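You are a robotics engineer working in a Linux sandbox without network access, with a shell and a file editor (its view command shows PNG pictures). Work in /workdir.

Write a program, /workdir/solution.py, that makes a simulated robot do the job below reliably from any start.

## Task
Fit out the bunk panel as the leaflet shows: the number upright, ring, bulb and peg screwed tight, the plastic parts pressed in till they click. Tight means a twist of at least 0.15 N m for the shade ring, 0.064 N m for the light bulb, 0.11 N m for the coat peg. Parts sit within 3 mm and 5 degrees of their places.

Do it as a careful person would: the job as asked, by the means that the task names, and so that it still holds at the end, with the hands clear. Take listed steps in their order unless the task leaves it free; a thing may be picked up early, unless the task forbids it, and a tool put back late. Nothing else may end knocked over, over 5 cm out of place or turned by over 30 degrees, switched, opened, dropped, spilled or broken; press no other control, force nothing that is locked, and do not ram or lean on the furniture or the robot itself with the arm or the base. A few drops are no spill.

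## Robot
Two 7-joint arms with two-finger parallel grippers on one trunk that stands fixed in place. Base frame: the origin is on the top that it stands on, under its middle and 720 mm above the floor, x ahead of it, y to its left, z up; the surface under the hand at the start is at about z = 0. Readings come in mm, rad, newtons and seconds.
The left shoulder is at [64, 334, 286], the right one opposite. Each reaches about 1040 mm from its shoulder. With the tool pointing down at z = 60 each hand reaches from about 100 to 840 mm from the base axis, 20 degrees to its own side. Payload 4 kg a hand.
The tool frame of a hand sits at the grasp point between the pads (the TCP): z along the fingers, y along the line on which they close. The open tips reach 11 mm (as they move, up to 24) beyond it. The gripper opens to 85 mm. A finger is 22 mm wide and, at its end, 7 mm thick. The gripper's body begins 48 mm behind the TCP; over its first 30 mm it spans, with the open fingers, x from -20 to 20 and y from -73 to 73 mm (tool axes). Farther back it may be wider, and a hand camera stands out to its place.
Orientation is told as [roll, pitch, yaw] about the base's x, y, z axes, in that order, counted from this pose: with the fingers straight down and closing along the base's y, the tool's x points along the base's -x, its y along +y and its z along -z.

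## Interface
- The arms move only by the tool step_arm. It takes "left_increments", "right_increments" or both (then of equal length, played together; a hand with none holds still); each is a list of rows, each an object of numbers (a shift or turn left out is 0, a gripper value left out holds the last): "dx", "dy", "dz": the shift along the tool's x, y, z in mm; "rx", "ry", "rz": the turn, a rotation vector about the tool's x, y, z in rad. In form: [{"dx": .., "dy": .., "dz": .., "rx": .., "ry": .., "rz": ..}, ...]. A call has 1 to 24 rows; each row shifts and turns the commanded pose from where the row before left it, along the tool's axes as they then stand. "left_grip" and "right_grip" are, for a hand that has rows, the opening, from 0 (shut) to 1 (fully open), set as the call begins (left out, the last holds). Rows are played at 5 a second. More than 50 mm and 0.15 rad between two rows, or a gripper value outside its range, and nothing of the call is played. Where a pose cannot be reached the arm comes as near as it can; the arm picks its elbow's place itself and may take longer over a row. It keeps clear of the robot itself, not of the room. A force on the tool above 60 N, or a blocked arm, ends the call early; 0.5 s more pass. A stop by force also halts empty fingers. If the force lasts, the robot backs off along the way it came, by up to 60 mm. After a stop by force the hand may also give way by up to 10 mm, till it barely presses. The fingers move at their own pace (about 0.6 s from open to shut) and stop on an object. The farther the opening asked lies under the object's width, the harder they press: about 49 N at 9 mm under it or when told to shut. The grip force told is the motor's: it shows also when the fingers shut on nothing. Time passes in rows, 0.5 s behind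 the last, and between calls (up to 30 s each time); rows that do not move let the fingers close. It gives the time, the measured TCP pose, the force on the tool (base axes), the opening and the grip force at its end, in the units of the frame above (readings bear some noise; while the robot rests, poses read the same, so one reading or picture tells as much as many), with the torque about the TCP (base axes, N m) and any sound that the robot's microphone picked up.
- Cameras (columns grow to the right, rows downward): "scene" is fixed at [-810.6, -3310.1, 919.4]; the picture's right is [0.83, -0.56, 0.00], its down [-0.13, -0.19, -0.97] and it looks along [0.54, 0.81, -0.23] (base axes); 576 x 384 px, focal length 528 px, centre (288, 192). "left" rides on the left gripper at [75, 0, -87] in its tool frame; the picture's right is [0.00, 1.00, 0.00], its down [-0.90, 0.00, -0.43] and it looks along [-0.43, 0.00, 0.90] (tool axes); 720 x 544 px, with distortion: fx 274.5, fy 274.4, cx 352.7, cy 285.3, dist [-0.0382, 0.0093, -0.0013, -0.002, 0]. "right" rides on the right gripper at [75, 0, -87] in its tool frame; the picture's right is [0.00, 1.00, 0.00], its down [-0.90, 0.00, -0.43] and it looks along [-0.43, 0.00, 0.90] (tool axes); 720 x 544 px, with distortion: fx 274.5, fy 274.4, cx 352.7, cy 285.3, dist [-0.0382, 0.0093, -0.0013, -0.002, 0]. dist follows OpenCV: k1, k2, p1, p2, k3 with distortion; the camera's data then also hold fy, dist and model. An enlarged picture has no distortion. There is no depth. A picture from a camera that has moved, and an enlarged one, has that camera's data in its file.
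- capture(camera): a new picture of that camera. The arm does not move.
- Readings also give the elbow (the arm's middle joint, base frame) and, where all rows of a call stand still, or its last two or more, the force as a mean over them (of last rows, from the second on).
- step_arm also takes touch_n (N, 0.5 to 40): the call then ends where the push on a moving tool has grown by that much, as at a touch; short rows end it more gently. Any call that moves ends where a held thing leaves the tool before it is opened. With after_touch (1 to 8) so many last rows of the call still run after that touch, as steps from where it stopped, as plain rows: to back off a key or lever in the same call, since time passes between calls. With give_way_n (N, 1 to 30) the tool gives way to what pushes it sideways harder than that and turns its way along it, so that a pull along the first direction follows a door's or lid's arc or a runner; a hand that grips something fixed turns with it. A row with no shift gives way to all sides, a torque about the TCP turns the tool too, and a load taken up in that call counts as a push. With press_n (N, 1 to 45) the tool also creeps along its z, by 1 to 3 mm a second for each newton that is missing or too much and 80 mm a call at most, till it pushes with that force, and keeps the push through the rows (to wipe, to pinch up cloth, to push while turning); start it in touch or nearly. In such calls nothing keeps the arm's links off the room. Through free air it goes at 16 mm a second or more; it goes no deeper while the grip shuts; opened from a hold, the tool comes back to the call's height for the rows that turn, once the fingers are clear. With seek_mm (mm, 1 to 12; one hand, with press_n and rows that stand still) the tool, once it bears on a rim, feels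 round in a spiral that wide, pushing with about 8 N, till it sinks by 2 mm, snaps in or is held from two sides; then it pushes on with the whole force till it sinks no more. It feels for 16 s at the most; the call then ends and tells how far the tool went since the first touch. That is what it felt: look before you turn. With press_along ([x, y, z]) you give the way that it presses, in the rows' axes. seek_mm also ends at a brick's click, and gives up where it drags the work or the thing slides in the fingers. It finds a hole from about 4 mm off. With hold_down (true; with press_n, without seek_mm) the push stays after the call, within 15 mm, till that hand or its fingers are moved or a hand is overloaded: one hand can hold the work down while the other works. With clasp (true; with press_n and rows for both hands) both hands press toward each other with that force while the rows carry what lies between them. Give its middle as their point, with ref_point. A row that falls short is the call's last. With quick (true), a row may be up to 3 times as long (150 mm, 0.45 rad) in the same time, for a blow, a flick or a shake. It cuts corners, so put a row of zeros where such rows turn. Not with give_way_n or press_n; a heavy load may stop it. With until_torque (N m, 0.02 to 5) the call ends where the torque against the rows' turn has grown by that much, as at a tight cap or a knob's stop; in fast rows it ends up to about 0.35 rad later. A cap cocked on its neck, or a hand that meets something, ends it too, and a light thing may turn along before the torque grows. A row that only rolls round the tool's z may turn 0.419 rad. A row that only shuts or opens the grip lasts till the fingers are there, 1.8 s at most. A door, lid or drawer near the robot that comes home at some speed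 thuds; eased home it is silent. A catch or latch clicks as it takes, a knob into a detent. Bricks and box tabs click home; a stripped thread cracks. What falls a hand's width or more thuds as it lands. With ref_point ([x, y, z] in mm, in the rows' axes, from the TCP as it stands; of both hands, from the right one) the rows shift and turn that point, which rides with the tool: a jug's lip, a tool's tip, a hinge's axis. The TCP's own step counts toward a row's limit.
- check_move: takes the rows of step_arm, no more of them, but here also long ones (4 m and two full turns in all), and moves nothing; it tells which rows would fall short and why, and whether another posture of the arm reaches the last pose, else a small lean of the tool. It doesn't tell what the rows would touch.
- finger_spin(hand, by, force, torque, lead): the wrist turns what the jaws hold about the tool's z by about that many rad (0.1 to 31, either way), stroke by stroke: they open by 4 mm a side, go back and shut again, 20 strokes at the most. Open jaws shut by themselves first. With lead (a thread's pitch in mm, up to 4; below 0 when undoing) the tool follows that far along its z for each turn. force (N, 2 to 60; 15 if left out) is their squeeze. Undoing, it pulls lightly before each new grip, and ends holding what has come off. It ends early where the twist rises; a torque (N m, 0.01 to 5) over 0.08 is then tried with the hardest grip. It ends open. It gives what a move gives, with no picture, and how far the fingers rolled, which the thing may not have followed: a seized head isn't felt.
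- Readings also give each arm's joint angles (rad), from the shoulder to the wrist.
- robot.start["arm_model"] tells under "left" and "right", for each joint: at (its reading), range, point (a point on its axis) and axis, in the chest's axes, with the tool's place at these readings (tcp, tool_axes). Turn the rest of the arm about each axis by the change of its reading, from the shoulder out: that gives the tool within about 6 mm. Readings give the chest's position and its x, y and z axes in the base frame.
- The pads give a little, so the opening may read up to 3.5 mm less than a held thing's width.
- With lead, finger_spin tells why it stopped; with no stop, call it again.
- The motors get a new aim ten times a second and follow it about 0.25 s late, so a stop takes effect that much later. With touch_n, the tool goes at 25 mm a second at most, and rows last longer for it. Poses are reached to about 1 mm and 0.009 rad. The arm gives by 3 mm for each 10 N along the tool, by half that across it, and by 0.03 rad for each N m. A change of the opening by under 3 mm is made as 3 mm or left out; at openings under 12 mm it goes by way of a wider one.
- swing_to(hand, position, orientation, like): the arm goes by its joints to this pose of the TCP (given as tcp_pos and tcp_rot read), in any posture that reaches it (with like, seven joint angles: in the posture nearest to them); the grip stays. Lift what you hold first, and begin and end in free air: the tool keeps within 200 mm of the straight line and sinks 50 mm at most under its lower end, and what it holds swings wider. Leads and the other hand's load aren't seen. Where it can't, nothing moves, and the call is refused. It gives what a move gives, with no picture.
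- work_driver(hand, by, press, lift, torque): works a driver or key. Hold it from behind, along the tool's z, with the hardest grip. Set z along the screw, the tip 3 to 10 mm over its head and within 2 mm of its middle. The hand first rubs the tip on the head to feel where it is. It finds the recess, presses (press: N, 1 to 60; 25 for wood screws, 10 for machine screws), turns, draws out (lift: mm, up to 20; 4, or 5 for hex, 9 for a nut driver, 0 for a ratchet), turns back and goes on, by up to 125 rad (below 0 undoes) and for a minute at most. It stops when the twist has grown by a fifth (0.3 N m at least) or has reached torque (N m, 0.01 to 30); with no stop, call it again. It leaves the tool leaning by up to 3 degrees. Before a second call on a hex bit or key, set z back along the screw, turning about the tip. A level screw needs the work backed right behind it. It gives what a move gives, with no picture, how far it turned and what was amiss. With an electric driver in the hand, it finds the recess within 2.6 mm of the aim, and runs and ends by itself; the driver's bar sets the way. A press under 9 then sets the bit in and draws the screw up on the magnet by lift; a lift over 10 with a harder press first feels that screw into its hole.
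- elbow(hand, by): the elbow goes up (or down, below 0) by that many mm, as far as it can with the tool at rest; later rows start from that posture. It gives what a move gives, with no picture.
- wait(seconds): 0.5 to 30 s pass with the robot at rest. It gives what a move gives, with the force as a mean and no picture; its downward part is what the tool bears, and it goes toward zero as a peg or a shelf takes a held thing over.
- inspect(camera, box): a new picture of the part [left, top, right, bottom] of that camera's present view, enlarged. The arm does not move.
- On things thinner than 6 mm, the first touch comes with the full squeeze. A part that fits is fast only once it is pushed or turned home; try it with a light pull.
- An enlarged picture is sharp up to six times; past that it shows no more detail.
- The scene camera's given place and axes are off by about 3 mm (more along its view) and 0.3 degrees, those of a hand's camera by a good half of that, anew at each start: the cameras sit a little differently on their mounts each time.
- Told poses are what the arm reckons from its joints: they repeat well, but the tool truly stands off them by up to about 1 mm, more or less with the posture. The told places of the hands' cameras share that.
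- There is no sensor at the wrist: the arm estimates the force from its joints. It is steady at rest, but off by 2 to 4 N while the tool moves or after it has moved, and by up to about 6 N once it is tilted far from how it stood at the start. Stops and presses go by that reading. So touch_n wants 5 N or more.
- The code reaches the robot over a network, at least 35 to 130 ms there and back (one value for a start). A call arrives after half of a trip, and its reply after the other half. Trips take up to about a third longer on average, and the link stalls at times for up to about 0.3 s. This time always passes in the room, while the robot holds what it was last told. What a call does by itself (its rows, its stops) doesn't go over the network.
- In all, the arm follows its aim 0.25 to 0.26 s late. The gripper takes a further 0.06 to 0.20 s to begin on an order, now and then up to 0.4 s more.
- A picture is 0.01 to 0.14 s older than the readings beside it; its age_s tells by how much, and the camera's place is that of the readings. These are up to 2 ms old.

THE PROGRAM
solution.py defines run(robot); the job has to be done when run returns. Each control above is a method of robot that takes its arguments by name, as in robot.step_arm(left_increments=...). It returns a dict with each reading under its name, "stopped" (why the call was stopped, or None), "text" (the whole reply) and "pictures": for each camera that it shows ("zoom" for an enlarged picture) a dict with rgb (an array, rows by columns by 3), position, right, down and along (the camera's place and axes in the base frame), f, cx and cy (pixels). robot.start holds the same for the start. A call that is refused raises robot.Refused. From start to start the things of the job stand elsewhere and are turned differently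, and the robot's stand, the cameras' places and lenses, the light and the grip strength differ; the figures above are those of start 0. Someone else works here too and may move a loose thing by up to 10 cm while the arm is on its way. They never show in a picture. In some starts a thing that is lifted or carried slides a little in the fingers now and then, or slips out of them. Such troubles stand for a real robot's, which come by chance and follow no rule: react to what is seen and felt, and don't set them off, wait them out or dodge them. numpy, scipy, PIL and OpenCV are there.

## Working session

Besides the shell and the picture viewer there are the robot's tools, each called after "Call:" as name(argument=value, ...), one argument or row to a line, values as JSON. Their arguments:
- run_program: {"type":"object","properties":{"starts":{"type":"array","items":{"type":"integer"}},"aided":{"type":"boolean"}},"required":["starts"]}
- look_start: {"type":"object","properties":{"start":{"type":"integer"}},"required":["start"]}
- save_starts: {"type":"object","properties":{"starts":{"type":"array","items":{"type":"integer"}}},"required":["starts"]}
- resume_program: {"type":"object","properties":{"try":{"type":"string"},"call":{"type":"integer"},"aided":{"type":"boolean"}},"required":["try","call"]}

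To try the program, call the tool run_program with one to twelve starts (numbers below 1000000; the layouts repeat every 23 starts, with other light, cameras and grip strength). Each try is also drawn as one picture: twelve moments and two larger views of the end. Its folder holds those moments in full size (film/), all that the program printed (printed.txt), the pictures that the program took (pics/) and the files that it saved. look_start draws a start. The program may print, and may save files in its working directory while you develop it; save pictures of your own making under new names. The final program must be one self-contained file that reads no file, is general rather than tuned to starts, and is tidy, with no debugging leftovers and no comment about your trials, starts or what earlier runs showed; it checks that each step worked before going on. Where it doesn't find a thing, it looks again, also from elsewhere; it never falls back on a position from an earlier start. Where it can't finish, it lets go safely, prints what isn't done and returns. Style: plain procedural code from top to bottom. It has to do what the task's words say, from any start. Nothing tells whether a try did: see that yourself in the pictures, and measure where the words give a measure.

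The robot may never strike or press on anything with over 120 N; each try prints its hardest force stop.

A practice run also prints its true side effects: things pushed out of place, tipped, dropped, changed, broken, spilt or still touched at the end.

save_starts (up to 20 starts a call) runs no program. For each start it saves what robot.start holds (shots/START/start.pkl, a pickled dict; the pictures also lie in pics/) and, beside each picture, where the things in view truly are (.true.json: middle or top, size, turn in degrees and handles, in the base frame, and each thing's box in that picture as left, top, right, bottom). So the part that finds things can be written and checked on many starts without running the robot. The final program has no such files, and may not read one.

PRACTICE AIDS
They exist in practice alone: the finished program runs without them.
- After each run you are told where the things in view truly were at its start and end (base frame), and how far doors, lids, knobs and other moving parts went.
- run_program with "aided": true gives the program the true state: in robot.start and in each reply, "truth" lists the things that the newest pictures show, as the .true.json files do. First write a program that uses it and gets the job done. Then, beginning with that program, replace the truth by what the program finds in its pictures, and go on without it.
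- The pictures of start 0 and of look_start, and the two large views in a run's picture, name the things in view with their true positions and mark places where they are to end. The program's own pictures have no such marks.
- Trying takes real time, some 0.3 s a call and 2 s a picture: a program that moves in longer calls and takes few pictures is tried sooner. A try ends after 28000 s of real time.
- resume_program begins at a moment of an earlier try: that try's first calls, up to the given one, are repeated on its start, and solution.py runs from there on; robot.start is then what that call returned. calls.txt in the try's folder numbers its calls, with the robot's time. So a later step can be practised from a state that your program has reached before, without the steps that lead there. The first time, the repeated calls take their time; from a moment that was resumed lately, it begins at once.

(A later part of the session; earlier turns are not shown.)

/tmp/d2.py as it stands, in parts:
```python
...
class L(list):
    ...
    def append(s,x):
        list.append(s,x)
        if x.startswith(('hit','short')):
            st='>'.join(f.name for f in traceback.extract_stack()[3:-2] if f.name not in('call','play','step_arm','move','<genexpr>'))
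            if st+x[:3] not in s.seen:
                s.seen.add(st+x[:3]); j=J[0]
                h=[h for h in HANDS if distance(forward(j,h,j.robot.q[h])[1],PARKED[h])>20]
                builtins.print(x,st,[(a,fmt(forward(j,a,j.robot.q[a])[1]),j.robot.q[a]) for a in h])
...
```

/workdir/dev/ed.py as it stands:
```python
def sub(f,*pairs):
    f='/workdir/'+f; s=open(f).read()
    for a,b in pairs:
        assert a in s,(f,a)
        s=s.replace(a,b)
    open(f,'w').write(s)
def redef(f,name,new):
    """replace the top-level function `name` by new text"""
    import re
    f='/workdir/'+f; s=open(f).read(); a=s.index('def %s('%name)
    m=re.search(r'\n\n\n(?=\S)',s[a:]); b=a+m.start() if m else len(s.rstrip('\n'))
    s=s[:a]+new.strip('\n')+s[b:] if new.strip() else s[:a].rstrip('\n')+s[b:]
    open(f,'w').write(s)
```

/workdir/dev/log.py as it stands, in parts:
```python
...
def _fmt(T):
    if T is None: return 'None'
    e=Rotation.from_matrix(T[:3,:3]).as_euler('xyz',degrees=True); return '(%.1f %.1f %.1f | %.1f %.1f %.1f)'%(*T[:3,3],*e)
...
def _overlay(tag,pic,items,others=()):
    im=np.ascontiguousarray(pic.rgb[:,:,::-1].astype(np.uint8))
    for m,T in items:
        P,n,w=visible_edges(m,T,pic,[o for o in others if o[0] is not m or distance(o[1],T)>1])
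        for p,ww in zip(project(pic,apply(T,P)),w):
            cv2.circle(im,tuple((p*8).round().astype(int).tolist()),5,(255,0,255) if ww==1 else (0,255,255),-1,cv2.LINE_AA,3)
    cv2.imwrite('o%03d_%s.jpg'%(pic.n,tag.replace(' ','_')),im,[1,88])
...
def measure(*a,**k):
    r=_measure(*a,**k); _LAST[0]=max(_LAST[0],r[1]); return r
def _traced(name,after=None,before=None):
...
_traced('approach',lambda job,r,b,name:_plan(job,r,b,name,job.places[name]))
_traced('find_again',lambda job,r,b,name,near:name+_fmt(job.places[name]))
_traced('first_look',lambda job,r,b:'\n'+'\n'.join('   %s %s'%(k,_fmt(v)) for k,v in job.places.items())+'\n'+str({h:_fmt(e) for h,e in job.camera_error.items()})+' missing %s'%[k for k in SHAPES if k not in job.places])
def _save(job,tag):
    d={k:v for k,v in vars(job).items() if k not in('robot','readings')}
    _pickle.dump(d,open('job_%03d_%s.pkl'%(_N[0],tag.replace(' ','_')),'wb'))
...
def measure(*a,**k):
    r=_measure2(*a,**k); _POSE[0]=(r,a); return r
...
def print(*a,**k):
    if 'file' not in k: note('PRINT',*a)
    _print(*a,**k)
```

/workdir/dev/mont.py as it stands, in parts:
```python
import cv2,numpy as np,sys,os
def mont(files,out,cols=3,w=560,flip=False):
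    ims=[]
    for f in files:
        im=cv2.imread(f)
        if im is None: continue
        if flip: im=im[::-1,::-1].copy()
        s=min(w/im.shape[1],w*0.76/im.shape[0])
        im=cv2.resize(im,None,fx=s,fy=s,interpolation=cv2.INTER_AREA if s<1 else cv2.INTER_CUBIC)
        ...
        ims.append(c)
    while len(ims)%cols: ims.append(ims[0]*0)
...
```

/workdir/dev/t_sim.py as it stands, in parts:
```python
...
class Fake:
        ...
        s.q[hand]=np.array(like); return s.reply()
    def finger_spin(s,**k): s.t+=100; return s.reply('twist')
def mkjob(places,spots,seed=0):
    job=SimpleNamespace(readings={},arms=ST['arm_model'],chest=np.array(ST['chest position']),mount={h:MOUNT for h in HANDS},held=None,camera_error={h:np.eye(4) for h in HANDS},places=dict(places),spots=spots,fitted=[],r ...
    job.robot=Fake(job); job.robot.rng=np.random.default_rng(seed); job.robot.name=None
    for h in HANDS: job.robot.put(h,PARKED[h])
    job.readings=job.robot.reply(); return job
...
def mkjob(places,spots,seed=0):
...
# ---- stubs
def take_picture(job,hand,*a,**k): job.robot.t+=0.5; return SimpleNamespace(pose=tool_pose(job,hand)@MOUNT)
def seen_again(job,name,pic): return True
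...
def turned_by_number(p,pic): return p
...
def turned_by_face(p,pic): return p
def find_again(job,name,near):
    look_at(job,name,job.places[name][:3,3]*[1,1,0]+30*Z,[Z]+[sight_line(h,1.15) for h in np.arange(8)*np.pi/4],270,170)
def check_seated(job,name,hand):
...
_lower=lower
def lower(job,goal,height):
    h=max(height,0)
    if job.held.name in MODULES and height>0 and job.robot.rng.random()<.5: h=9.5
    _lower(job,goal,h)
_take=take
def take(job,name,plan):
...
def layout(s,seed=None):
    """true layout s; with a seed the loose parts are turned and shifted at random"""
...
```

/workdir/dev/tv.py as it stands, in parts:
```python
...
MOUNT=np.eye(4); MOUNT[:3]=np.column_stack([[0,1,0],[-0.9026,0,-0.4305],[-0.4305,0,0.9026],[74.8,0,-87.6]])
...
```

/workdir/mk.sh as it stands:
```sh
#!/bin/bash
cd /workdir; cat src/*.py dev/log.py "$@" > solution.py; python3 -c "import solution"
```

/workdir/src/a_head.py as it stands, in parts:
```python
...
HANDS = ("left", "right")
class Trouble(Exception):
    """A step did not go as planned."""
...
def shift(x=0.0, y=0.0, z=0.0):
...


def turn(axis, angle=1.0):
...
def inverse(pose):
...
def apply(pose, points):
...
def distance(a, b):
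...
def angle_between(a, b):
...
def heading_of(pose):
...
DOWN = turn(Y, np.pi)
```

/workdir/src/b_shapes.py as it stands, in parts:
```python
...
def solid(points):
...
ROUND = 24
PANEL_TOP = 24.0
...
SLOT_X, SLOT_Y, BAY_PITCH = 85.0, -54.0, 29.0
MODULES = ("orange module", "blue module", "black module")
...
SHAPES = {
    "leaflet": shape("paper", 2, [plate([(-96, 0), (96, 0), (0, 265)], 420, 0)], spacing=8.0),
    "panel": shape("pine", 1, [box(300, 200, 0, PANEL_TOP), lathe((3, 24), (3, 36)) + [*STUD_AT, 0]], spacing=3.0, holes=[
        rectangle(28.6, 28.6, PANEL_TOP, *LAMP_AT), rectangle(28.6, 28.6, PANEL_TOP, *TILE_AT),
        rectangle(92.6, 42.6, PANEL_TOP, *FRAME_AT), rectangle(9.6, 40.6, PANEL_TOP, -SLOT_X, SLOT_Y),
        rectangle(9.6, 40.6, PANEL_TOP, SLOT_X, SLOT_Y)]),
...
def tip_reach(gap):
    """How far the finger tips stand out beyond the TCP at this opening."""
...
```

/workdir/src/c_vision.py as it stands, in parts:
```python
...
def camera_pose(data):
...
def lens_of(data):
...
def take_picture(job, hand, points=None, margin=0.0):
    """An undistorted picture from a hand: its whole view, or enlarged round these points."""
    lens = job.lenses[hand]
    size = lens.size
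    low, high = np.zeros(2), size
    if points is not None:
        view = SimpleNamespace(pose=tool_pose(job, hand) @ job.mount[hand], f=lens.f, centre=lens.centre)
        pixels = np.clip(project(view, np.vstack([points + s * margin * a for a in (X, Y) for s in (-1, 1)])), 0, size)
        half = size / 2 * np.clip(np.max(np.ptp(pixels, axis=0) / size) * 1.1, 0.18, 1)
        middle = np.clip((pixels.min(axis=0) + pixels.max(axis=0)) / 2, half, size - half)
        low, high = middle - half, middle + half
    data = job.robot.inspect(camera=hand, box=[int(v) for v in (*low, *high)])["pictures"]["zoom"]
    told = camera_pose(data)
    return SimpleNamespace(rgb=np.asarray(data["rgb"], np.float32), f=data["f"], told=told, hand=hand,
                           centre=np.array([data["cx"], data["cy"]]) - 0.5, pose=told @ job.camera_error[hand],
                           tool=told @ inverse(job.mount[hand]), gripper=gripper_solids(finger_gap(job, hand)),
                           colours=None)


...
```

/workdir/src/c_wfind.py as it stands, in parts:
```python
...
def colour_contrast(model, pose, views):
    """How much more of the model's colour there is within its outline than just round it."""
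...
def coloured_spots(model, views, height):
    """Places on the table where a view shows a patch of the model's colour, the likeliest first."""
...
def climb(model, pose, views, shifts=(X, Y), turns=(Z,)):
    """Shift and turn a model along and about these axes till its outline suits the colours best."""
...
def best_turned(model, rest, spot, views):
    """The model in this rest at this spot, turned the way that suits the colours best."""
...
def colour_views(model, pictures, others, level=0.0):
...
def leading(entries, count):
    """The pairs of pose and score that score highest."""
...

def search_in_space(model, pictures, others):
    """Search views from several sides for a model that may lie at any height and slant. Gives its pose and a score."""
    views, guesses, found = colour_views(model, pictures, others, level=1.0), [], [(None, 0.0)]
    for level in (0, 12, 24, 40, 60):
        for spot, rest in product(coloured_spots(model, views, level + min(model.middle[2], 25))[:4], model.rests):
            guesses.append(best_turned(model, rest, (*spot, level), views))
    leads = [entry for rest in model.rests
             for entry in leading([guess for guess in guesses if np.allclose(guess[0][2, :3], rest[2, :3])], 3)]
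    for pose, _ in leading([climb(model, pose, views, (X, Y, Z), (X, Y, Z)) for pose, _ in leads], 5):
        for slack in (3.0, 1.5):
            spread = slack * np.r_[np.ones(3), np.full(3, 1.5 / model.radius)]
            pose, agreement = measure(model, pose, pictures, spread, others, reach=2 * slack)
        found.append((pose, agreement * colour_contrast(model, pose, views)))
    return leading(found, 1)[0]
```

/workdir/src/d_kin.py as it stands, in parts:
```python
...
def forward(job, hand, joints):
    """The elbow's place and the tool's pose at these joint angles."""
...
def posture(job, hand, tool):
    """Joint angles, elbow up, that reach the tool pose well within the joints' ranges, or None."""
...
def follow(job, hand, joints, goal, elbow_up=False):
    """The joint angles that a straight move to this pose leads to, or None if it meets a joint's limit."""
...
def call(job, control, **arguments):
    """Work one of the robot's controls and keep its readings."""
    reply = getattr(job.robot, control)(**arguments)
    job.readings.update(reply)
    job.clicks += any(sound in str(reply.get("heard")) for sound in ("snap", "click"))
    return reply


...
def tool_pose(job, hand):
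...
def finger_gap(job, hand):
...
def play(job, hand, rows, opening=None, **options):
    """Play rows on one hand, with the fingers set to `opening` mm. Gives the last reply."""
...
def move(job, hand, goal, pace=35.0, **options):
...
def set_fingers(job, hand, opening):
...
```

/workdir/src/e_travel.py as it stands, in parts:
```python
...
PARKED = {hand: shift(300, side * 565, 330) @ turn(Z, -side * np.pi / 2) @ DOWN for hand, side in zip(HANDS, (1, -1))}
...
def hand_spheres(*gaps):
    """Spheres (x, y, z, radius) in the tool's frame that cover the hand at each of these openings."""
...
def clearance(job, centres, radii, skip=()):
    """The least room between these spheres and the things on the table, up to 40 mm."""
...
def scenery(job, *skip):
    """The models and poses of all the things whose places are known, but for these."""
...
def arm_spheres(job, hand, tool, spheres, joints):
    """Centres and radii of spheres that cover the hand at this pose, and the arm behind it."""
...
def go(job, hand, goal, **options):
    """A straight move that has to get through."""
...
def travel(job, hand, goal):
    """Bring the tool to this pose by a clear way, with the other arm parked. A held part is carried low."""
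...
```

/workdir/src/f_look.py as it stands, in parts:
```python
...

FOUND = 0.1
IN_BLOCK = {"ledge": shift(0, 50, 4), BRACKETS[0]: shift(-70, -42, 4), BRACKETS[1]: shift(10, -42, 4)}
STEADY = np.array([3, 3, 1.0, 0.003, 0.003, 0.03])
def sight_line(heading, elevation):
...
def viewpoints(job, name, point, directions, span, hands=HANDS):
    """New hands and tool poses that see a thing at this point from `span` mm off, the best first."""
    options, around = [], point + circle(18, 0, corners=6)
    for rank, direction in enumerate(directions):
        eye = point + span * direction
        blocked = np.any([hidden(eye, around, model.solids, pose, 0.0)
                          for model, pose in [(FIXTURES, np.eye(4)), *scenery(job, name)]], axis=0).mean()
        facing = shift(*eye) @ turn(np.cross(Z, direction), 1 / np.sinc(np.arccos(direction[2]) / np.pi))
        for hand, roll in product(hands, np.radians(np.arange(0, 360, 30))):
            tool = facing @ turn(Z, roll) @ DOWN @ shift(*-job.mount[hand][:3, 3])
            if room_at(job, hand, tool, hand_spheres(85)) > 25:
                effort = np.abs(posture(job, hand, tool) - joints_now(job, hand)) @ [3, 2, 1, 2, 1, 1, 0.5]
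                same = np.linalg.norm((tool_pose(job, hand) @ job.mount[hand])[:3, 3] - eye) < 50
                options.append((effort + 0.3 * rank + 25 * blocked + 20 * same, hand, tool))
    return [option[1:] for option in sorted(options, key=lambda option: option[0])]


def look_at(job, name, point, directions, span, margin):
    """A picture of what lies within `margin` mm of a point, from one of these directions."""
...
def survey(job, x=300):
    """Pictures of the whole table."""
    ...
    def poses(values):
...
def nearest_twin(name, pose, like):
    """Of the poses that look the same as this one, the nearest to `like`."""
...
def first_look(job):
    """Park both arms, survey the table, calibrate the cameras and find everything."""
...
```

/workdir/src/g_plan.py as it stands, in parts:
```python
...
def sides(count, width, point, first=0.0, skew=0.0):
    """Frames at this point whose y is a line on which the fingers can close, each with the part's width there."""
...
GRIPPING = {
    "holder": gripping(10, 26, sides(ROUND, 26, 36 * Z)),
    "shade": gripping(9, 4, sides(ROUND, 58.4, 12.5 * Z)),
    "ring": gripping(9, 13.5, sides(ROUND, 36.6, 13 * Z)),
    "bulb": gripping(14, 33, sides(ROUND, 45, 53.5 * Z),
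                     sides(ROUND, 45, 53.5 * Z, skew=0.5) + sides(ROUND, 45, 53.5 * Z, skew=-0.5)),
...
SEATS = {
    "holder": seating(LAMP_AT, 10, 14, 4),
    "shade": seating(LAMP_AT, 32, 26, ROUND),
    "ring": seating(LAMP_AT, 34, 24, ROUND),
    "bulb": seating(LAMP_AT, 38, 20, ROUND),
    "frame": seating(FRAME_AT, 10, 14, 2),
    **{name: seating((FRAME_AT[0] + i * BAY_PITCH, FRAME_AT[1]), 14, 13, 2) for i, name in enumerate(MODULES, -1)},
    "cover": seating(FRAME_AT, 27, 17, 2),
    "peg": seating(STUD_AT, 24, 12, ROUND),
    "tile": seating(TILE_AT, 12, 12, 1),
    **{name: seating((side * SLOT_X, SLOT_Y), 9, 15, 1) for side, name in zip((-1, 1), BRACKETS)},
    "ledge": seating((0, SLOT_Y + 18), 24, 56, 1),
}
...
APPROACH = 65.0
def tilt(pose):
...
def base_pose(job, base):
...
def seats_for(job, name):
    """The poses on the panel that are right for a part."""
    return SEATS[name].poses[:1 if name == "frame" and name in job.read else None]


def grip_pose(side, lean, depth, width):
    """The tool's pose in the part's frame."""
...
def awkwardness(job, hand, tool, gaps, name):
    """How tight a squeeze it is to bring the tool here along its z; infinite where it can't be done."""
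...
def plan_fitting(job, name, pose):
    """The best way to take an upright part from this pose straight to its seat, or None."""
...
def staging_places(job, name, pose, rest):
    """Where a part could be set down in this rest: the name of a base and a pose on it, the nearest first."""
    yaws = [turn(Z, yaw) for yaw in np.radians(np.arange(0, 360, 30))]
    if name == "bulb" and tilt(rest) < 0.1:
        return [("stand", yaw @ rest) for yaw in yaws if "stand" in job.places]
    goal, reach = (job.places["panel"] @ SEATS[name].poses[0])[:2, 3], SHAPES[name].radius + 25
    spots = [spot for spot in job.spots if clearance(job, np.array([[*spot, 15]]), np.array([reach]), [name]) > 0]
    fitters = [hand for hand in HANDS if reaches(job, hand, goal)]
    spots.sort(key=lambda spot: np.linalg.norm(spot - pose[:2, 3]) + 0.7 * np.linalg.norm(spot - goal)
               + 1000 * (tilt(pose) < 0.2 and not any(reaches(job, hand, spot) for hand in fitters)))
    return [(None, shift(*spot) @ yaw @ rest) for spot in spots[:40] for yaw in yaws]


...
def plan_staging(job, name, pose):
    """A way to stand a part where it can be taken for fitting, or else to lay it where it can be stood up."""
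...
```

```bash
cd /workdir && grep -A32 "===== shade" runs/021_start55/log.txt | cut -c1-250 | sed "s/{'head pan.*//" | tail -24; ls runs/021_start55/*seated*; cat runs/021_start55/printed.txt | head
```

```text
[76 183]     step_arm r 3 {'right_grip': 0.546} -> [533.7, -270.1, 25.5] F [0.5, -0.4, 2.1] M [0.19, 0.08, -0.07] gap 57.3 51.2   
[77 184]     step_arm r 5 {} -> [532.6, -269.3, 58.4] F [-0.2, -0.2, -1.1] M [-0.05, 0.05, -0.1] gap 57.3 51.0  part(477.5 203.4 33.2 | -0.3 -0.1 58.1)  
[77 184] low_way 27 poses z 58 39 39 39 39 63 62 62 102 cpu 0.6
[78 190]     step_arm r 24 {} -> [261.3, 126.2, 61.4] F [-1.6, -0.8, -0.3] M [-0.08, -0.39, -0.07] gap 57.3 51.1  part(69.4 -48.5 37.4 | 0.2 -0.2 94.0)  
[79 193]     step_arm r 11 {} -> [347.2, 298.2, 90.2] F [-2.9, -1.3, -0.2] M [0.25, -0.56, -0.15] gap 56.3 48.4  part(-98.0 45.7 66.4 | 0.0 -0.3 104.9)  
[80 194]     step_arm r 1 {} -> [347.1, 297.6, 89.4] F [-2.6, -1.1, -0.2] M [0.06, -0.39, -0.1] gap 56.3 47.8  part(-97.3 45.3 65.6 | -0.1 0.4 105.2)  
[81 194]     . picture r f 540
[81 194] measure_held shade agree 0.85 change in tool (0.8 0.4 -4.1 | 0.1 -0.2 0.8) cpu 0.0
[82 194]     . picture r f 264
[82 194] measure_base panel agree 0.78 change (1.5 0.2 -0.3 | -0.0 -0.0 -0.0) cpu 0.1
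[82 194] measure_base panel agree 0.78 change (0.1 0.0 -0.6 | -0.0 -0.0 0.0) cpu 0.1
[83 195]     step_arm r 1 {} -> [346.6, 296.6, 84.7] F [-1.5, -0.7, -0.6] M [0.07, -0.41, 0.08] gap 56.3 48.8  part(-98.4 45.6 66.0 | 0.0 -0.3 105.2)  
[84 195]     . picture r f 528
[84 195] measure_held shade agree 0.89 change in tool (0.3 0.0 -0.2 | 0.0 0.1 0.5) cpu 0.0
[85 195]     . picture r f 264
[85 195] measure_base panel agree 0.77 change (-0.5 -0.0 0.3 | 0.0 -0.0 -0.1) cpu 0.1
[85 195] measure_base panel agree 0.79 change (0.2 0.0 -0.3 | 0.0 -0.0 0.0) cpu 0.1
[86 196]     step_arm r 2 {} -> [348.1, 296.4, 78.8] F [-0.9, 0.1, 0.6] M [0.01, -0.31, 0.02] gap 56.3 48.5  part(-98.1 47.0 60.4 | 0.2 0.1 104.7)  
[87 199]     step_arm r 13 {'touch_n': 7} -> [347.1, 298.0, 53.1] F [0.2, 3.7, 1.2] M [0.12, -0.07, 0.01] gap 56.3 48.1  part(-99.9 46.1 34.8 | 0.6 0.1 104.8) stopped in row 12 (right hand): touch 
[88 201]     step_arm r 6 {'press_n': 15, 'give_way_n': 3} -> [347.1, 298.0, 53.0] F [-1.3, 0.2, 13.6] M [0.02, 0.09, 0.04] gap 56.3 48.8  part(-99.9 46.1 34.7 | 0.5 -0.0 104.8)  
[89 203]     step_arm r 4 {'press_n': 9, 'give_way_n': 3} -> [347.1, 298.0, 53.0] F [-0.1, 2.7, 8.3] M [0.1, 0.06, 0.02] gap 56.3 49.0  part(-100.0 46.1 34.7 | 0.6 -0.1 104.8)  
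[90 204]     step_arm r 4 {'press_n': 3, 'give_way_n': 3} -> [347.0, 298.1, 53.0] F [0.7, 3.4, 3.3] M [0.17, -0.03, 0.03] gap 56.3 48.2  part(-100.0 46.0 34.7 | 0.4 -0.1 104.8)  
[91 206]     step_arm r 3 {'right_grip': 0.78} -> [347.1, 298.1, 53.0] F [0.1, 0.5, 0.5] M [0.08, -0.07, 0.0] gap 66.6 0.0   
[92 208]     step_arm r 5 {} -> [347.0, 296.7, 116.3] F [-0.7, -0.9, -2.4] M [0.11, -0.12, -0.28] gap 66.6 0.0   
runs/021_start55/o068_seated_holder.jpg
runs/021_start55/o093_seated_shade.jpg
Trying again: the shade does not sit in its place.
Trying again: the shade was not found.
Trying again: the shade was not found.
Trying again: the shade was not found.
Trying again: the shade was not found.
Trying again: the shade was not found.
Trying again: the shade was not found.
Trying again: the shade was not found.
Trying again: the shade was not found.
Trying again: the shade was not found.
```

```bash
cd /workdir && ls runs/021_start55/film | head -20; grep "seated\|measure_base" runs/021_start55/log.txt | cut -c1-150; python3 dev/mont.py v/a.png 2 800 0 runs/021_start55/o093_seated_shade.jpg runs/021_start54/o*_seated_shade.jpg; head -c 1500 runs/021_start55/film/*end*.json 2>/dev/null
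```

```text
00_0s.png
01_26s.png
02_79s.png
03_137s.png
04_175s.png
05_246s.png
06_311s.png
07_447s.png
08_555s.png
09_689s.png
10_950s.png
11_1043s.png
[55 151] measure_base panel agree 0.94 change (1.5 -0.1 0.3 | -0.0 0.0 -0.0) cpu 0.0
[55 151] measure_base panel agree 0.97 change (0.1 -0.0 0.1 | 0.0 -0.0 0.0) cpu 0.0
[69 169] measure_base panel agree 0.86 change (-0.3 -0.1 -0.1 | -0.0 -0.0 0.0) cpu 0.1
[69 169] measure_base panel agree 0.92 change (-0.9 -0.1 -1.3 | 0.1 -0.1 -0.0) cpu 0.0
[69 169] seated holder 0.82 (0.6 0.0 1.4 | 0.1 -0.0 0.5)
[82 194] measure_base panel agree 0.78 change (1.5 0.2 -0.3 | -0.0 -0.0 -0.0) cpu 0.1
[82 194] measure_base panel agree 0.78 change (0.1 0.0 -0.6 | -0.0 -0.0 0.0) cpu 0.1
[85 195] measure_base panel agree 0.77 change (-0.5 -0.0 0.3 | 0.0 -0.0 -0.1) cpu 0.1
[85 195] measure_base panel agree 0.79 change (0.2 0.0 -0.3 | 0.0 -0.0 0.0) cpu 0.1
[94 208] measure_base panel agree 0.72 change (-0.3 -0.1 0.4 | 0.1 -0.1 0.0) cpu 0.1
[94 208] measure_base panel agree 0.68 change (0.2 0.1 -0.7 | 0.1 -0.1 0.0) cpu 0.0
[94 208] seated shade 0.92 (0.3 1.2 3.0 | 0.5 0.2 -1.5)
```

View /workdir/v/a.png

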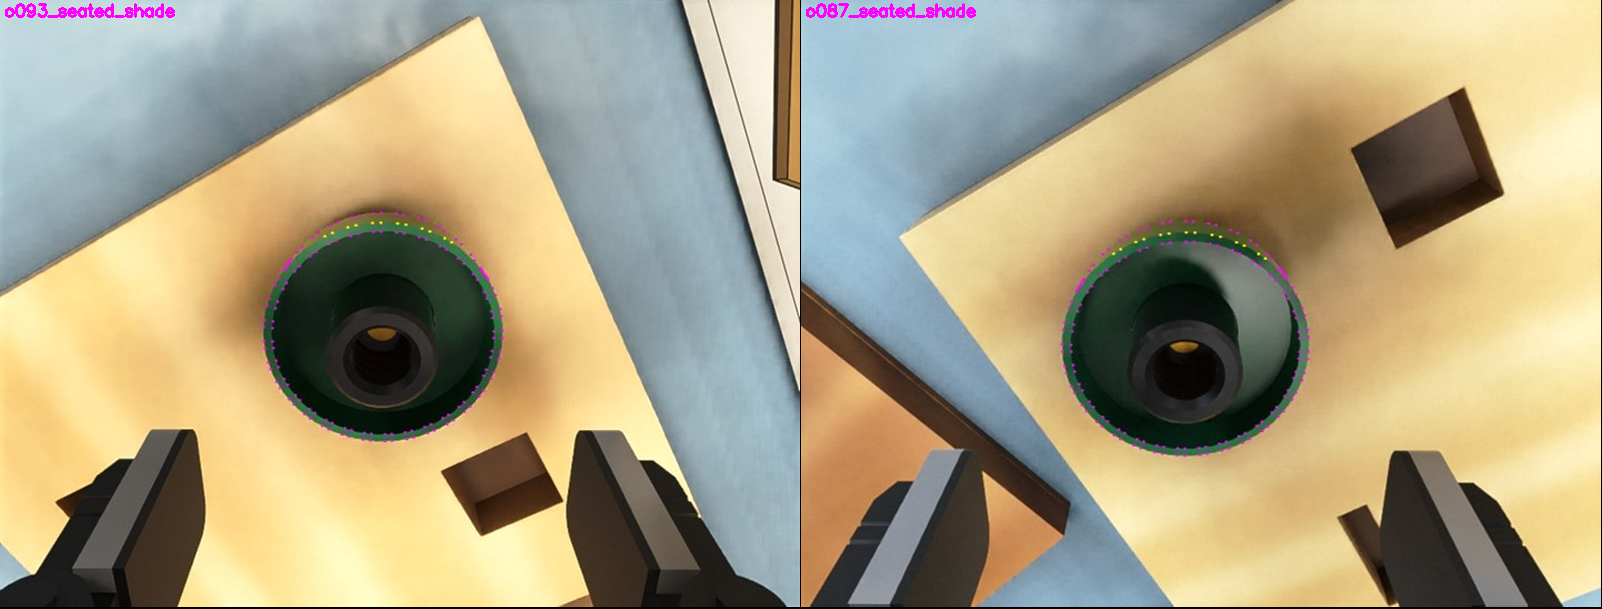

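```bash
cd /workdir && cp -r src /tmp/src_ctx5 && cat > src/h_handle.py <<'E'


# ---------------------------------------------------------------- finding a part again

def level_at(job, point):
    """The height of the top on which a loose part at this point lies."""
    for base, half, top in (("panel", (150, 100), PANEL_TOP), ("block", (122, 72), 18.0)):
        if base in job.places and np.all(np.abs(apply(inverse(job.places[base]), point)[:2]) < half):
            return top
    return 0.0


def settled(job, name, pose):
    """The pose let down on the top under the part, if it seems to rest on that."""
    model = SHAPES[name]
    gap = apply(pose, model.corners)[:, 2].min() - level_at(job, apply(pose, model.middle))
    return shift(z=-gap) @ pose if abs(gap) < 2.5 else pose


def in_seat(job, name):
    """Whether a part stands sunk in its seat, some way at least."""
    pose, seat = job.places[name], job.places["panel"] @ SEATS[name][0]
    return (tilt(pose) < 0.2 and np.linalg.norm((pose - seat)[:2, 3]) < 5
            and pose[2, 3] < seat[2, 3] + sunk(job, name, seat) - 4)


def note_place(job, name, pose):
    """Note where a thing is. The fitted parts go with the panel."""
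    for rider in job.fitted if name == "panel" else ():
        job.places[rider] = pose @ inverse(job.places[name]) @ job.places[rider]
    job.places[name] = pose


def seen_again(job, name, picture):
    """Measure a thing near its known place. Tells whether it is still there."""
    model, old, others = SHAPES[name], job.places[name], scenery(job, name)
    middle, guesses = apply(old, model.middle), [old]
    if name not in IN_BLOCK or tilt(old) > 0.2:
        guesses.append(search(model, [picture], others, [middle[:2]], level_at(job, middle))[0])
    pose, agreement = max((measure(model, settled(job, name, guess), [picture], STEADY, others, reach=5.0)
                           for guess in guesses if guess is not None), key=lambda entry: entry[1])
    there = agreement > 0.55 and np.linalg.norm(apply(pose, model.middle) - middle) < 30
    if there:
        job.places[name] = nearest_twin(name, pose, old)
    return there


def best_match(job, name, pictures):
    """Where views from several sides show a thing, lying anyhow or standing in its seat. Gives a pose and a score."""
    model, others = SHAPES[name], scenery(job, name, *(job.fitted if name == "panel" else ()))
    found = [search(model, pictures, others)]
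    if name in SEATS:
        seat = job.places["panel"] @ SEATS[name][0]
        guesses = [shift(z=z) @ seat for z in np.arange(0, sunk(job, name, seat), 5)]
        guesses += [job.places[name]] if name in job.places else []
        pose, score = search_in_space(model, pictures, others, guesses)
        found.append((pose, 0.85 * score))
    return leading(found, 1)[0]


def found_near(job, name, pose):
    """Look for a thing round this pose, from three sides. Tells whether it was found."""
    point = apply(pose, SHAPES[name].middle) * [1, 1, 0] + 30 * Z
    directions = [Z] + [sight_line(heading, 1.05) for heading in np.arange(8) * np.pi / 4]
    pose, score = best_match(job, name, [look_at(job, name, point, directions, 270, 170) for _ in range(3)])
    if score > SURE:
        note_place(job, name, pose)
    return score > SURE


def find_again(job, name):
    """Look for a thing round its last known place, and failing that all over the table."""
    job.read.discard(name)
    if name in job.places and found_near(job, name, job.places[name]):
        return
    for x in (300, 230, 370):
        pose, score = best_match(job, name, survey(job, x))
        if score > FOUND / 2 and found_near(job, name, pose):
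            return
    raise Trouble(f"the {name} was not found")


def look_from_aside(job, name):
    """Learn from a low view which end of a module is its face, or how the holder's plug is turned."""
    pose = job.places[name]
    headings = np.arctan2(pose[1, 2], pose[0, 2]) + np.array([0, 0.4, -0.4] if name in MODULES else [0, 0.8, 1.6, 2.4])
    directions = [sight_line(heading + back, elevation) for elevation in (0.75, 0.87, 1.0)
                  for heading in headings for back in (0, np.pi)]
    picture = look_at(job, name, apply(pose, (15 if name in MODULES else 8) * Z), directions, 200, 50)
    if not seen_again(job, name, picture):
        return find_again(job, name)
    turned = (turned_by_face if name in MODULES else turned_by_plug)(job.places[name], picture)
    if turned is not None:
        job.places[name] = turned
        job.read.add(name)


# ---------------------------------------------------------------- taking a part

def approach(job, name):
    """Bring a hand before a part, ready to take it. Gives the plan."""
    for _ in range(7):
        for needed in (name, "stand") if name == "bulb" else (name,):
            if needed not in job.places:
                find_again(job, needed)
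        if name == "holder" and in_seat(job, name):
            job.places[name][:3, :3] = job.places["panel"][:3, :3]
            job.read.add(name)
        pose = job.places[name]
        unread = abs(pose[2, 2]) < 0.7 if name in MODULES else name == "holder" and tilt(pose) < 0.2
        if unread and name not in job.read:
            look_from_aside(job, name)
            continue
        plan = plan_fitting(job, name, pose) or plan_staging(job, name, pose)
        if plan is None:
            raise Trouble(f"no way to take the {name}")
        travel(job, plan.hand, pose @ plan.grip @ shift(z=-APPROACH))
        picture = take_picture(job, plan.hand, apply(pose, SHAPES[name].corners), 20)
        if not seen_again(job, name, picture):
            find_again(job, name)
            continue
        found = job.places[name]
        if name == "tile" and tilt(found) < 0.2:
            found = turned_by_number(found, picture)
        if name in MODULES and abs(found[2, 2]) > 0.7:
            found = turned_by_face(found, picture)
        if name == "holder" and max(tilt(pose), tilt(found)) < 0.2:
            found[:3, :3] = pose[:3, :3]
        if found is None:
            raise Trouble(f"the marks on the {name} could not be read")
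        job.places[name] = found
        if distance(pose, found) < 8 and angle_between(pose, found) < 0.2:
            return plan
    raise Trouble(f"the {name} could not be lined up")


def back_off(job, hand):
    go(job, hand, tool_pose(job, hand) @ shift(z=-APPROACH), pace=15)


def holding(job):
    return job.held is not None and abs(finger_gap(job, job.held.hand) - job.held.width) < 2.5


def held_pose(job):
    return tool_pose(job, job.held.hand) @ inverse(job.held.grip)


def sunk(job, name, pose):
    """How far a part at this pose has to rise to come clear of other things."""
    outline = SHAPES[name].edges[:, 0]
    points = apply(pose, np.vstack([outline, outline * Z]))
    return next((z for z in range(99) if clearance(job, points + (z + 1) * Z, np.zeros(len(points)), [name]) > 0.9), 0)


def lift(job, height):
    """Draw the held part straight up till it is this far clear."""
    hand = job.held.hand
    go(job, hand, shift(z=sunk(job, job.held.name, held_pose(job)) + height) @ tool_pose(job, hand), pace=8)


def take(job, name, plan):
    """Close the fingers on a part and lift it."""
    hand, pose = plan.hand, job.places[name]
    tool = pose @ plan.grip
    move(job, hand, tool @ shift(z=5 - APPROACH), opening=plan.opening)
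    stopped = move(job, hand, tool, pace=5, touch_n=9)["stopped"]
    if not stopped:
        set_fingers(job, hand, plan.width - (6 if name == "bulb" else 12))
    if stopped or abs(finger_gap(job, hand) - plan.width) > 3.5:
        set_fingers(job, hand, plan.opening)
        go(job, hand, tool @ shift(z=-APPROACH), pace=15)
        raise Trouble(f"the fingers missed the {name}")
    job.held = SimpleNamespace(name=name, hand=hand, width=finger_gap(job, hand), origin=job.places.pop(name),
                               grip=inverse(pose) @ tool_pose(job, hand))
    job.at_work = name
    lift(job, 20)


# ---------------------------------------------------------------- placing a part

IN_FINGERS = np.array([3, 0.5, 2.5, 0.02, 0.1, 0.02])


def still_held(job):
    if not holding(job):
        raise Trouble(f"the {job.held.name} slipped out")


def measure_held(job, picture):
    """Measure how the held part sits in the fingers."""
    held, tool = job.held, tool_pose(job, job.held.hand)
    pose, agreement = max((measure(SHAPES[held.name], held_pose(job), [picture], IN_FINGERS * share, scenery(job),
                                   axes=tool, reach=7.0 * share) for share in (0.4, 1.0)), key=lambda entry: entry[1])
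    if agreement < 0.3:
        raise Trouble(f"the {held.name} was not seen in the fingers")
    held.grip = inverse(pose) @ tool


def assembly(job):
    """A model of the panel with the parts that are fitted."""
    parts = [(SHAPES[name], inverse(job.places["panel"]) @ job.places[name]) for name in ("panel", *job.fitted)]
    edges = [model.edges @ pose[:3, :3].T + np.outer([1, 0, 0, 0], pose[:3, 3]) for model, pose in parts]
    return SimpleNamespace(edges=np.vstack(edges), middle=SHAPES["panel"].middle,
                           solids=[solid(apply(pose, body.points)) for model, pose in parts for body in model.solids])


def measure_base(job, base, picture, slack):
    """Measure the panel or the stand, which may be about `slack` mm off its known place."""
    model, riders = (assembly(job), job.fitted) if base == "panel" else (SHAPES[base], [])
    others = scenery(job, base, *riders) + ([(SHAPES[job.held.name], held_pose(job))] if job.held else [])
    level = shift(*job.places[base][:2, 3]) @ turn(Z, heading_of(job.places[base]))
    spread = np.array([slack, slack, 0.8, 0.002, 0.002, slack / 200])
    pose, agreement = measure(model, level, [picture], spread, others, reach=1 + 2 * slack)
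    if agreement < 0.45:
        job.doubted.add(base)
        raise Trouble(f"the {base} was not seen")
    note_place(job, base, pose)


def line_up(job, base, seats, height):
    """Hold the part this high over one of its seats, as a picture shows both. Gives that seat's pose."""
    held = job.held

    def tool_for(seat):
        return shift(z=height) @ base_pose(job, base) @ seat @ held.grip

    seat = seats[0]
    for _ in range(4):
        travel(job, held.hand, tool_for(seat))
        still_held(job)
        corners = SHAPES[held.name].corners
        picture = take_picture(job, held.hand, np.vstack([apply(held_pose(job), corners),
                                                          apply(base_pose(job, base) @ seat, corners)]), 35)
        measure_held(job, picture)
        if base is not None:
            measure_base(job, base, take_picture(job, held.hand) if base == "panel" else picture, 4.0)
            measure_base(job, base, picture, 0.7)
        here = tool_pose(job, held.hand)
        seat = min(seats, key=lambda seat: angle_between(here, tool_for(seat))
                   + 10 * (posture(job, held.hand, tool_for(seat)) is None))
        if distance(here, tool_for(seat)) < 4 and angle_between(here, tool_for(seat)) < 0.08:
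            return base_pose(job, base) @ seat
    raise Trouble(f"the {held.name} could not be lined up")


def hover(job, goal, height):
    """Hold the part this high over its goal, as exactly as the arm can."""
    tool = shift(z=height) @ goal @ job.held.grip
    for slack in (0.2, 1.2):
        if distance(tool_pose(job, job.held.hand), tool) > slack:
            move(job, job.held.hand, tool, pace=4)


def height_over(job, goal):
    return held_pose(job)[2, 3] - goal[2, 3]


def lower(job, length):
    """Lower the held part by this much, or till it bears."""
    hand = job.held.hand
    move(job, hand, shift(z=-length) @ tool_pose(job, hand), pace=2.5, touch_n=7)


def press(job, hand, force, rows=6, **options):
    """Push straight down with this force."""
    along = tool_pose(job, hand)[:3, :3].T @ -Z
    play(job, hand, [{}] * rows, press_n=force, press_along=along.tolist(), **(options or {"give_way_n": 3}))


def bring_down(job, base, seats, height):
    """Bring the held part down to this height over one of its seats, or till it bears there. Gives that seat's pose.

    Where it meets the rim of a hole, a light push or a search by feel lets it in.
    """
    held = job.held
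    rim = max(sunk(job, held.name, base_pose(job, base) @ seats[0]), 4)
    for askew in (0, 0, 4, -4, 8, -8) if held.name == "holder" and base else (0, 0, 0):
        goal = line_up(job, base, seats, rim + 8)
        hover(job, goal @ turn(Z, np.radians(askew)), rim + 2)
        lower(job, height_over(job, goal) - height)
        still_held(job)
        if rim > 6 and height_over(job, goal) > rim - 2.5:
            press(job, held.hand, 12)
            if height_over(job, goal) > rim - 2.5:
                press(job, held.hand, 10, seek_mm=4)
            press(job, held.hand, 3, 4)
        if height_over(job, goal) < max(rim - 2.5, 4):
            return goal
        go(job, held.hand, shift(z=rim + 8) @ goal @ held.grip, pace=5)
    raise Trouble(f"the {held.name} met something")


def let_go(job, spare):
    """Open the fingers, note where the part is left, and back off."""
    held = job.held
    job.places[held.name], job.held = held_pose(job), None
    set_fingers(job, held.hand, held.width + spare)
    back_off(job, held.hand)


def set_down(job, base, seat):
    """Stand or lay the held part at this pose on the stand or, with no base, on the table."""
    name, goal = job.held.name, bring_down(job, base, [seat], -1)
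    if height_over(job, goal) > 4:
        lower(job, height_over(job, goal) + 1)
    let_go(job, 18)
    job.places[name] = goal
E
cat > src/i_fit.py <<'E'


# ---------------------------------------------------------------- fitting

THREADS = {"ring": (2.0, 0.25), "bulb": (2.8, 0.1), "peg": (1.0, 0.17)}  # pitch, and the twist to end with
CLICKING = ("holder", "frame", *MODULES, "cover", "tile")
CATCH_HEIGHT = 5.5


def press_home(job, hand, most):
    """Press harder and harder, up to this force or till there is a click, and ease off again."""
    force = 0
    while force < most and job.at_work not in job.fast:
        force += 15
        press(job, hand, force)
    if force == 45 and job.at_work not in job.fast:
        move(job, hand, shift(z=-3) @ tool_pose(job, hand), pace=1)
    for easier in (30, 18, 9, 3):
        if easier < force:
            press(job, hand, easier, 4)


def press_on_top(job, hand, name):
    """Press a part with the finger tips, unless it has clicked already."""
    for _ in range(2):
        if name in job.fast:
            return
        pose, gap, job.at_work = job.places[name], 40 if name == "cover" else 0, name
        point = apply(pose, [BAY_PITCH / 2 * (name == "frame"), 0, SHAPES[name].corners[:, 2].max()])
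        tools = [shift(*point) @ turn(Z, heading_of(pose) + yaw) @ DOWN @ shift(z=-tip_reach(gap))
                 for yaw in np.arange(0, 2 * np.pi, np.pi if name in ("frame", "cover") else np.pi / 6)]
        tool = min(tools, key=lambda tool: angle_between(tool, tool_pose(job, hand))
                   + min(awkwardness(job, hand, shift(z=3) @ tool, (gap,), name), 99))
        set_fingers(job, hand, gap)
        travel(job, hand, shift(z=14) @ tool)
        move(job, hand, shift(z=-12) @ tool, pace=3, touch_n=7)
        press_home(job, hand, 45)
        go(job, hand, shift(z=APPROACH) @ tool, pace=15)
    if name not in job.fast:
        raise Trouble(f"the {name} did not click")


def screw(job):
    """Let the held part stand on its thread, take it squarely and turn it till it is tight.

    If it binds early or doesn't get tight, it is undone again.
    """
    name, hand, width = job.held.name, job.held.hand, job.held.width
    lead, torque = THREADS[name]
    pose, job.held = held_pose(job), None
    job.places[name] = pose
    set_fingers(job, hand, width + 9)
    side = shift(*pose[:3, 3]) @ turn(Z, heading_of(tool_pose(job, hand) @ DOWN))
    go(job, hand, grip_pose(side, 0, -GRIPPING[name].tips, width), pace=4)
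    rolled, tight = 0.0, False
    for _ in range(4):
        if not tight:
            reply = call(job, "finger_spin", hand=hand, by=20.0, force=20.0, torque=torque, lead=lead)
            rolled, tight = rolled + abs(reply["fingers rolled"]), "twist" in str(reply["stopped"])
    if tight and rolled > 3 * np.pi:
        job.fast.add(name)
    else:
        call(job, "finger_spin", hand=hand, by=-min(rolled + 6, 31), force=40.0, lead=-lead)
    set_fingers(job, hand, width + 12)
    back_off(job, hand)
    if name not in job.fast:
        raise Trouble(f"the {name} did not screw on")


def meets_catch(job, goal):
    """Whether the held module, brought down to where a catch would stop it, bears on one."""
    if height_over(job, goal) < CATCH_HEIGHT + 1:
        return False
    press(job, job.held.hand, 10)
    press(job, job.held.hand, 3, 4)
    return height_over(job, goal) > 3.5


def reject_frame(job):
    """Put the held module back, and note that the frame has to be taken out and turned round."""
    job.places["frame"] = job.places["frame"] @ turn(Z, np.pi)
    job.read.add("frame")
    job.fast.discard("frame")
    job.fitted.remove("frame")
    lift(job, 12)
    set_down(job, None, job.held.origin)


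def check_seated(job, name, hand):
    """Make sure from a picture that a part sits in its place, and note it as fitted."""
    picture = take_picture(job, hand, apply(job.places[name], SHAPES[name].corners), 45)
    measure_base(job, "panel", take_picture(job, hand), 4.0)
    measure_base(job, "panel", picture, 0.7)
    goal = min((job.places["panel"] @ seat for seat in seats_for(job, name)),
               key=lambda seat: angle_between(seat, job.places[name]))
    pose, agreement = measure(SHAPES[name], shift(z=2) @ goal, [picture], np.array([1, 1, 3, 0.03, 0.03, 0.03]),
                              scenery(job, name))
    if name not in job.fast and (agreement < 0.5 or distance(pose, goal) > 4 or tilt(pose) > 0.09):
        raise Trouble(f"the {name} does not sit in its place")
    note_fitted(job, name, goal)


def note_fitted(job, name, pose):
    job.places[name] = job.places["panel"] @ SEATS[name][0] if name == "frame" else pose
    job.fitted.append(name)


def seat_part(job, seat):
    """Put the held part in its seat and make it fast.

    The frame looks the same both ways round, but a module meets a catch only in its own bay. So the frame is
    left loose till the first module has shown that it lies the right way round.
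    """
    name, hand = job.held.name, job.held.hand
    height = {"frame": 0, MODULES[0]: CATCH_HEIGHT}.get(name, -4)
    goal = bring_down(job, "panel", [seat, *seats_for(job, name)], height)
    if name in THREADS:
        screw(job)
    elif name == "frame":
        let_go(job, 9)
    elif name == MODULES[0]:
        if not meets_catch(job, goal):
            return reject_frame(job)
        let_go(job, 9)
        press_on_top(job, hand, "frame")
        press_on_top(job, hand, name)
    elif name in CLICKING:
        press_home(job, hand, 30)
        let_go(job, 9)
        press_on_top(job, hand, name)
    else:
        press_home(job, hand, 15)
        if height_over(job, goal) > 3:
            press_home(job, hand, 30)
        let_go(job, 9)
    check_seated(job, name, hand)


def free_hand(job):
    """Put back what is held, or note where it was lost, and leave the hand clear."""
    held = job.held
    if holding(job) and held.name not in job.fast:
        try:
            lift(job, 12)
            return set_down(job, None, held.origin)
        except Trouble as trouble:
            print(f"The {held.name} is let down where it is: {trouble}.")
    if job.held is not None:
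        if holding(job):
            lower(job, held_pose(job)[2, 3] + 50)
        let_go(job, 12)


def recover(job, name):
    """After a trouble, empty the hand and see where things are."""
    if job.held is not None:
        job.doubted.add(job.held.name)
        free_hand(job)
    for thing in [thing for thing in SHAPES if thing in job.doubted | {name} and thing not in job.fast]:
        job.doubted.discard(thing)
        find_again(job, thing)


def fit(job, name):
    """Take a part and bring it a step nearer to being fitted."""
    if name in job.fast:
        return note_fitted(job, name, job.places["panel"] @ SEATS[name][0])
    plan = approach(job, name)
    take(job, name, plan)
    if plan.base == "panel":
        seat_part(job, plan.seat)
    else:
        set_down(job, plan.base, plan.seat)


def fit_all(job):
    """Fit the parts in the leaflet's order. Stops at one that won't go on."""
    goes, troubled = dict.fromkeys(SEATS, 0), False
    while len(job.fitted) < len(SEATS):
        name = next(name for name in SEATS if name not in job.fitted)
        goes[name] += 1
        if goes[name] > 14:
            return
        try:
            if troubled:
                recover(job, name)
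            troubled, job.setbacks = False, min(max(0, goes[name] - 3), 4)
            fit(job, name)
        except (Trouble, job.robot.Refused) as trouble:
            print(f"Trying again: {trouble}.")
            troubled = True


def finish(job):
    """Let go, take the hands clear and tell what is left to do."""
    try:
        if job.held is not None:
            free_hand(job)
        for hand in HANDS:
            travel(job, hand, PARKED[hand])
    except (Trouble, job.robot.Refused) as trouble:
        print(f"The arms are not parked: {trouble}.")
    left = [name for name in SEATS if name not in job.fitted or name == "frame" and name not in job.fast]
    print("Not fitted: " + ", ".join(left) + "." if left else "All parts are fitted.")


def begin(robot):
    job = SimpleNamespace(
        robot=robot, readings=dict(robot.start), arms=robot.start["arm_model"],
        chest=np.array(robot.start["chest position"]), random=np.random.default_rng(0),
        camera_error={hand: np.eye(4) for hand in HANDS},
        lenses={hand: lens_of(robot.start["pictures"][hand]) for hand in HANDS},
        eyes=[],  # where the pictures were taken from
        places={},  # the pose of each thing that isn't in a hand
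        spots=[],  # bare spots on the table
        read=set(),  # parts whose hidden way round is known
        doubted=set(),  # things that may not be at their places
        fitted=[],  # parts that sit in their seats
        fast=set(),  # parts that have clicked or are screwed tight
        held=None, at_work=None, setbacks=0)
    job.parked = {hand: arm_spheres(job, hand, pose, hand_spheres(85)[-7:], posture(job, hand, pose))
                  for hand, pose in PARKED.items()}
    job.mount = {hand: inverse(tool_pose(job, hand)) @ camera_pose(robot.start["pictures"][hand]) for hand in HANDS}
    return job


def run(robot):
    job = begin(robot)
    try:
        first_look(job)
        fit_all(job)
    except (Trouble, robot.Refused) as trouble:
        print(f"Stopped: {trouble}.")
    finish(job)
E
cat > /tmp/ed4.py <<'E'
exec(open('/workdir/dev/ed.py').read())
sub('src/d_kin.py',('''    job.clicks += any(sound in str(reply.get("heard")) for sound in ("snap", "click"))
''','''    if job.at_work in CLICKING and any(sound in str(reply.get("heard")) for sound in ("snap", "click")):
        job.fast.add(job.at_work)
'''))
sub('src/c_vision.py',('''    told = camera_pose(data)
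''','''    told = camera_pose(data)
    job.eyes.append(told[:3, 3])
'''))
sub('src/f_look.py',('''                same = np.linalg.norm((tool_pose(job, hand) @ job.mount[hand])[:3, 3] - eye) < 50
''','''                same = any(np.linalg.norm(earlier - eye) < 0.37 * span for earlier in job.eyes[-2:])
'''),('FOUND = 0.1\n','FOUND, SURE = 0.1, 0.25\n'))
redef('src/g_plan.py','seating','''
def seating(at, z, turns):
    """Where a part sits on the panel, in all its ways round."""
    return [shift(*at, z) @ turn(Z, 2 * np.pi * i / turns) for i in range(turns)]
''')
sub('src/g_plan.py',('LAMP_AT, 10, 14, 4','LAMP_AT, 10, 4'),('32, 26, ROUND','32, ROUND'),('34, 24, ROUND','34, ROUND'),('38, 20, ROUND','38, ROUND'),
 ('10, 14, 2)','10, 2)'),('14, 13, 2)','14, 2)'),('27, 17, 2','27, 2'),('24, 12, ROUND','24, ROUND'),('12, 12, 1','12, 1'),('9, 15, 1','9, 1'),('24, 56, 1','24, 1'),
 ('SEATS[name].poses[','SEATS[name]['))
redef('src/c_wfind.py','search_in_space','''
def search_in_space(model, pictures, others, guesses):
    """Search views from several sides for a model that may lie at any height and slant, or near these guesses.

    Gives its pose and a score.
    """
    views, trials, found = colour_views(model, pictures, others, level=1.0), [], []
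    for level in (0, 12, 24, 40, 60):
        for spot, rest in product(coloured_spots(model, views, level + min(model.middle[2], 25))[:4], model.rests):
            trials.append(best_turned(model, rest, (*spot, level), views))
    leads = [entry for rest in model.rests
             for entry in leading([trial for trial in trials if np.allclose(trial[0][2, :3], rest[2, :3])], 3)]
    leads = leading([climb(model, pose, views, (X, Y, Z), (X, Y, Z)) for pose, _ in leads], 5)
    for pose in [pose for pose, _ in leads] + guesses:
        for slack in (3.0, 1.5):
            spread = slack * np.r_[np.ones(3), np.full(3, 1.5 / model.radius)]
            pose, agreement = measure(model, pose, pictures, spread, others, reach=2 * slack)
        found.append((pose, agreement * colour_contrast(model, pose, views)))
    return leading(found, 1)[0]
''')
# dev tools
sub('dev/t_sim.py',('''    def finger_spin(s,**k): s.t+=100; return s.reply('twist')
''','''    def finger_spin(s,**k): s.t+=100; return {**s.reply('twist'),'fingers rolled':18}
    def elbow(s,hand,by):
        s.t+=2; q=follow(s.job,hand,s.q[hand],forward(s.job,hand,s.q[hand])[1],elbow_up=True)
        if q is not None: s.q[hand]=q+0.1*(s.q[hand]-q); s.q[hand]=follow(s.job,hand,s.q[hand],forward(s.job,hand,q)[1])
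        return s.reply()
'''),("fitted=[],read=set(),clicks=0)","fitted=[],read=set(),fast=set(),doubted=set(),eyes=[],at_work=None)"),
("def find_again(job,name,near):\n    look_at(","def find_again(job,name):\n    for _ in range(3): look_at("),("sight_line(h,1.15)","sight_line(h,1.05)"),
("job.robot.t+=0.5; return","job.robot.t+=0.5; job.eyes.append((tool_pose(job,hand)@MOUNT)[:3,3]); return"),
("SEATS[name].poses[0]","SEATS[name][0]"),
('''def lower(job,goal,height):
    h=max(height,0)
    if job.held.name in MODULES and height>0 and job.robot.rng.random()<.5: h=9.5
    _lower(job,goal,h)
''','''def lower(job,length):
    n=job.held.name; z=held_pose(job)[2,3]-length
    if job.going is not None:
        floor=job.going[2,3]+(9.5 if n==MODULES[0] and job.going[2,3]>10 and job.going[2,2]>.9 and abs(job.going[2,3]-14)<2 and job.robot.rng.random()<.6 else 0)
        length-=max(0,floor-z)
    _lower(job,length)
_line_up=line_up
def line_up(job,*a):
    job.going=_line_up(job,*a); return job.going
'''))
sub('dev/log.py',("lambda job,r,b,name,near:name+_fmt(job.places[name]))","lambda job,r,b,name:name+_fmt(job.places[name]))"))
open('/workdir/dev/log.py','a').write('''
_search,_sis,_RES=search,search_in_space,{}
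def search(*a,**k):
    r=_search(*a,**k); _RES['table']=r; return r
def search_in_space(*a,**k):
    r=_sis(*a,**k); _RES['space']=r; return r
def _bm(job,r,b,name,pics):
    _save(job,'match_'+name)
    if r[0] is not None:
        for p in pics[-3:]: _overlay('match_'+name,p,[(SHAPES[name],r[0])],scenery(job,name))
    return '%s %s '%(name,[p.n for p in pics])+' '.join('%s %.2f %s'%(k,v[1],_fmt(v[0])) for k,v in _RES.items())
_traced('best_match',_bm,lambda job,name,pics:_RES.clear())
''')
E
python3 /tmp/ed4.py && grep -n "\.poses\|\.entry\|clicks" src/*.py dev/t_sim.py dev/log.py; cat > /tmp/q.py <<'E'
exec(open('/workdir/dev/t_sim.py').read())
job=mkjob(*layout(0))
print([ (k,sunk(job,k,job.places[k])) for k in SEATS])
for k in SEATS:
    p=job.places['panel']@SEATS[k][0]; t=time.time(); print(k,sunk(job,k,p),'%.2f'%(time.time()-t),end='; '); job.places[k]=p
print(sunk(job,'bulb',job.places['stand']@shift(z=4)))
E
OMP_NUM_THREADS=1 python3 /tmp/q.py
```

```text
[('holder', 0), ('shade', 0), ('ring', 0), ('bulb', 0), ('frame', 0), ('orange module', 0), ('blue module', 0), ('black module', 0), ('cover', 0), ('peg', 0), ('tile', 0), ('left bracket', 15), ('right bracket', 15), ('ledge', 15)]
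holder 14 0.05; shade 26 0.05; ring 24 0.05; bulb 20 0.09; frame 14 0.04; orange module 13 0.02; blue module 13 0.02; black module 13 0.02; cover 17 0.04; peg 12 0.04; tile 12 0.02; left bracket 15 0.04; right bracket 15 0.04; ledge 53 0.13; 18
```

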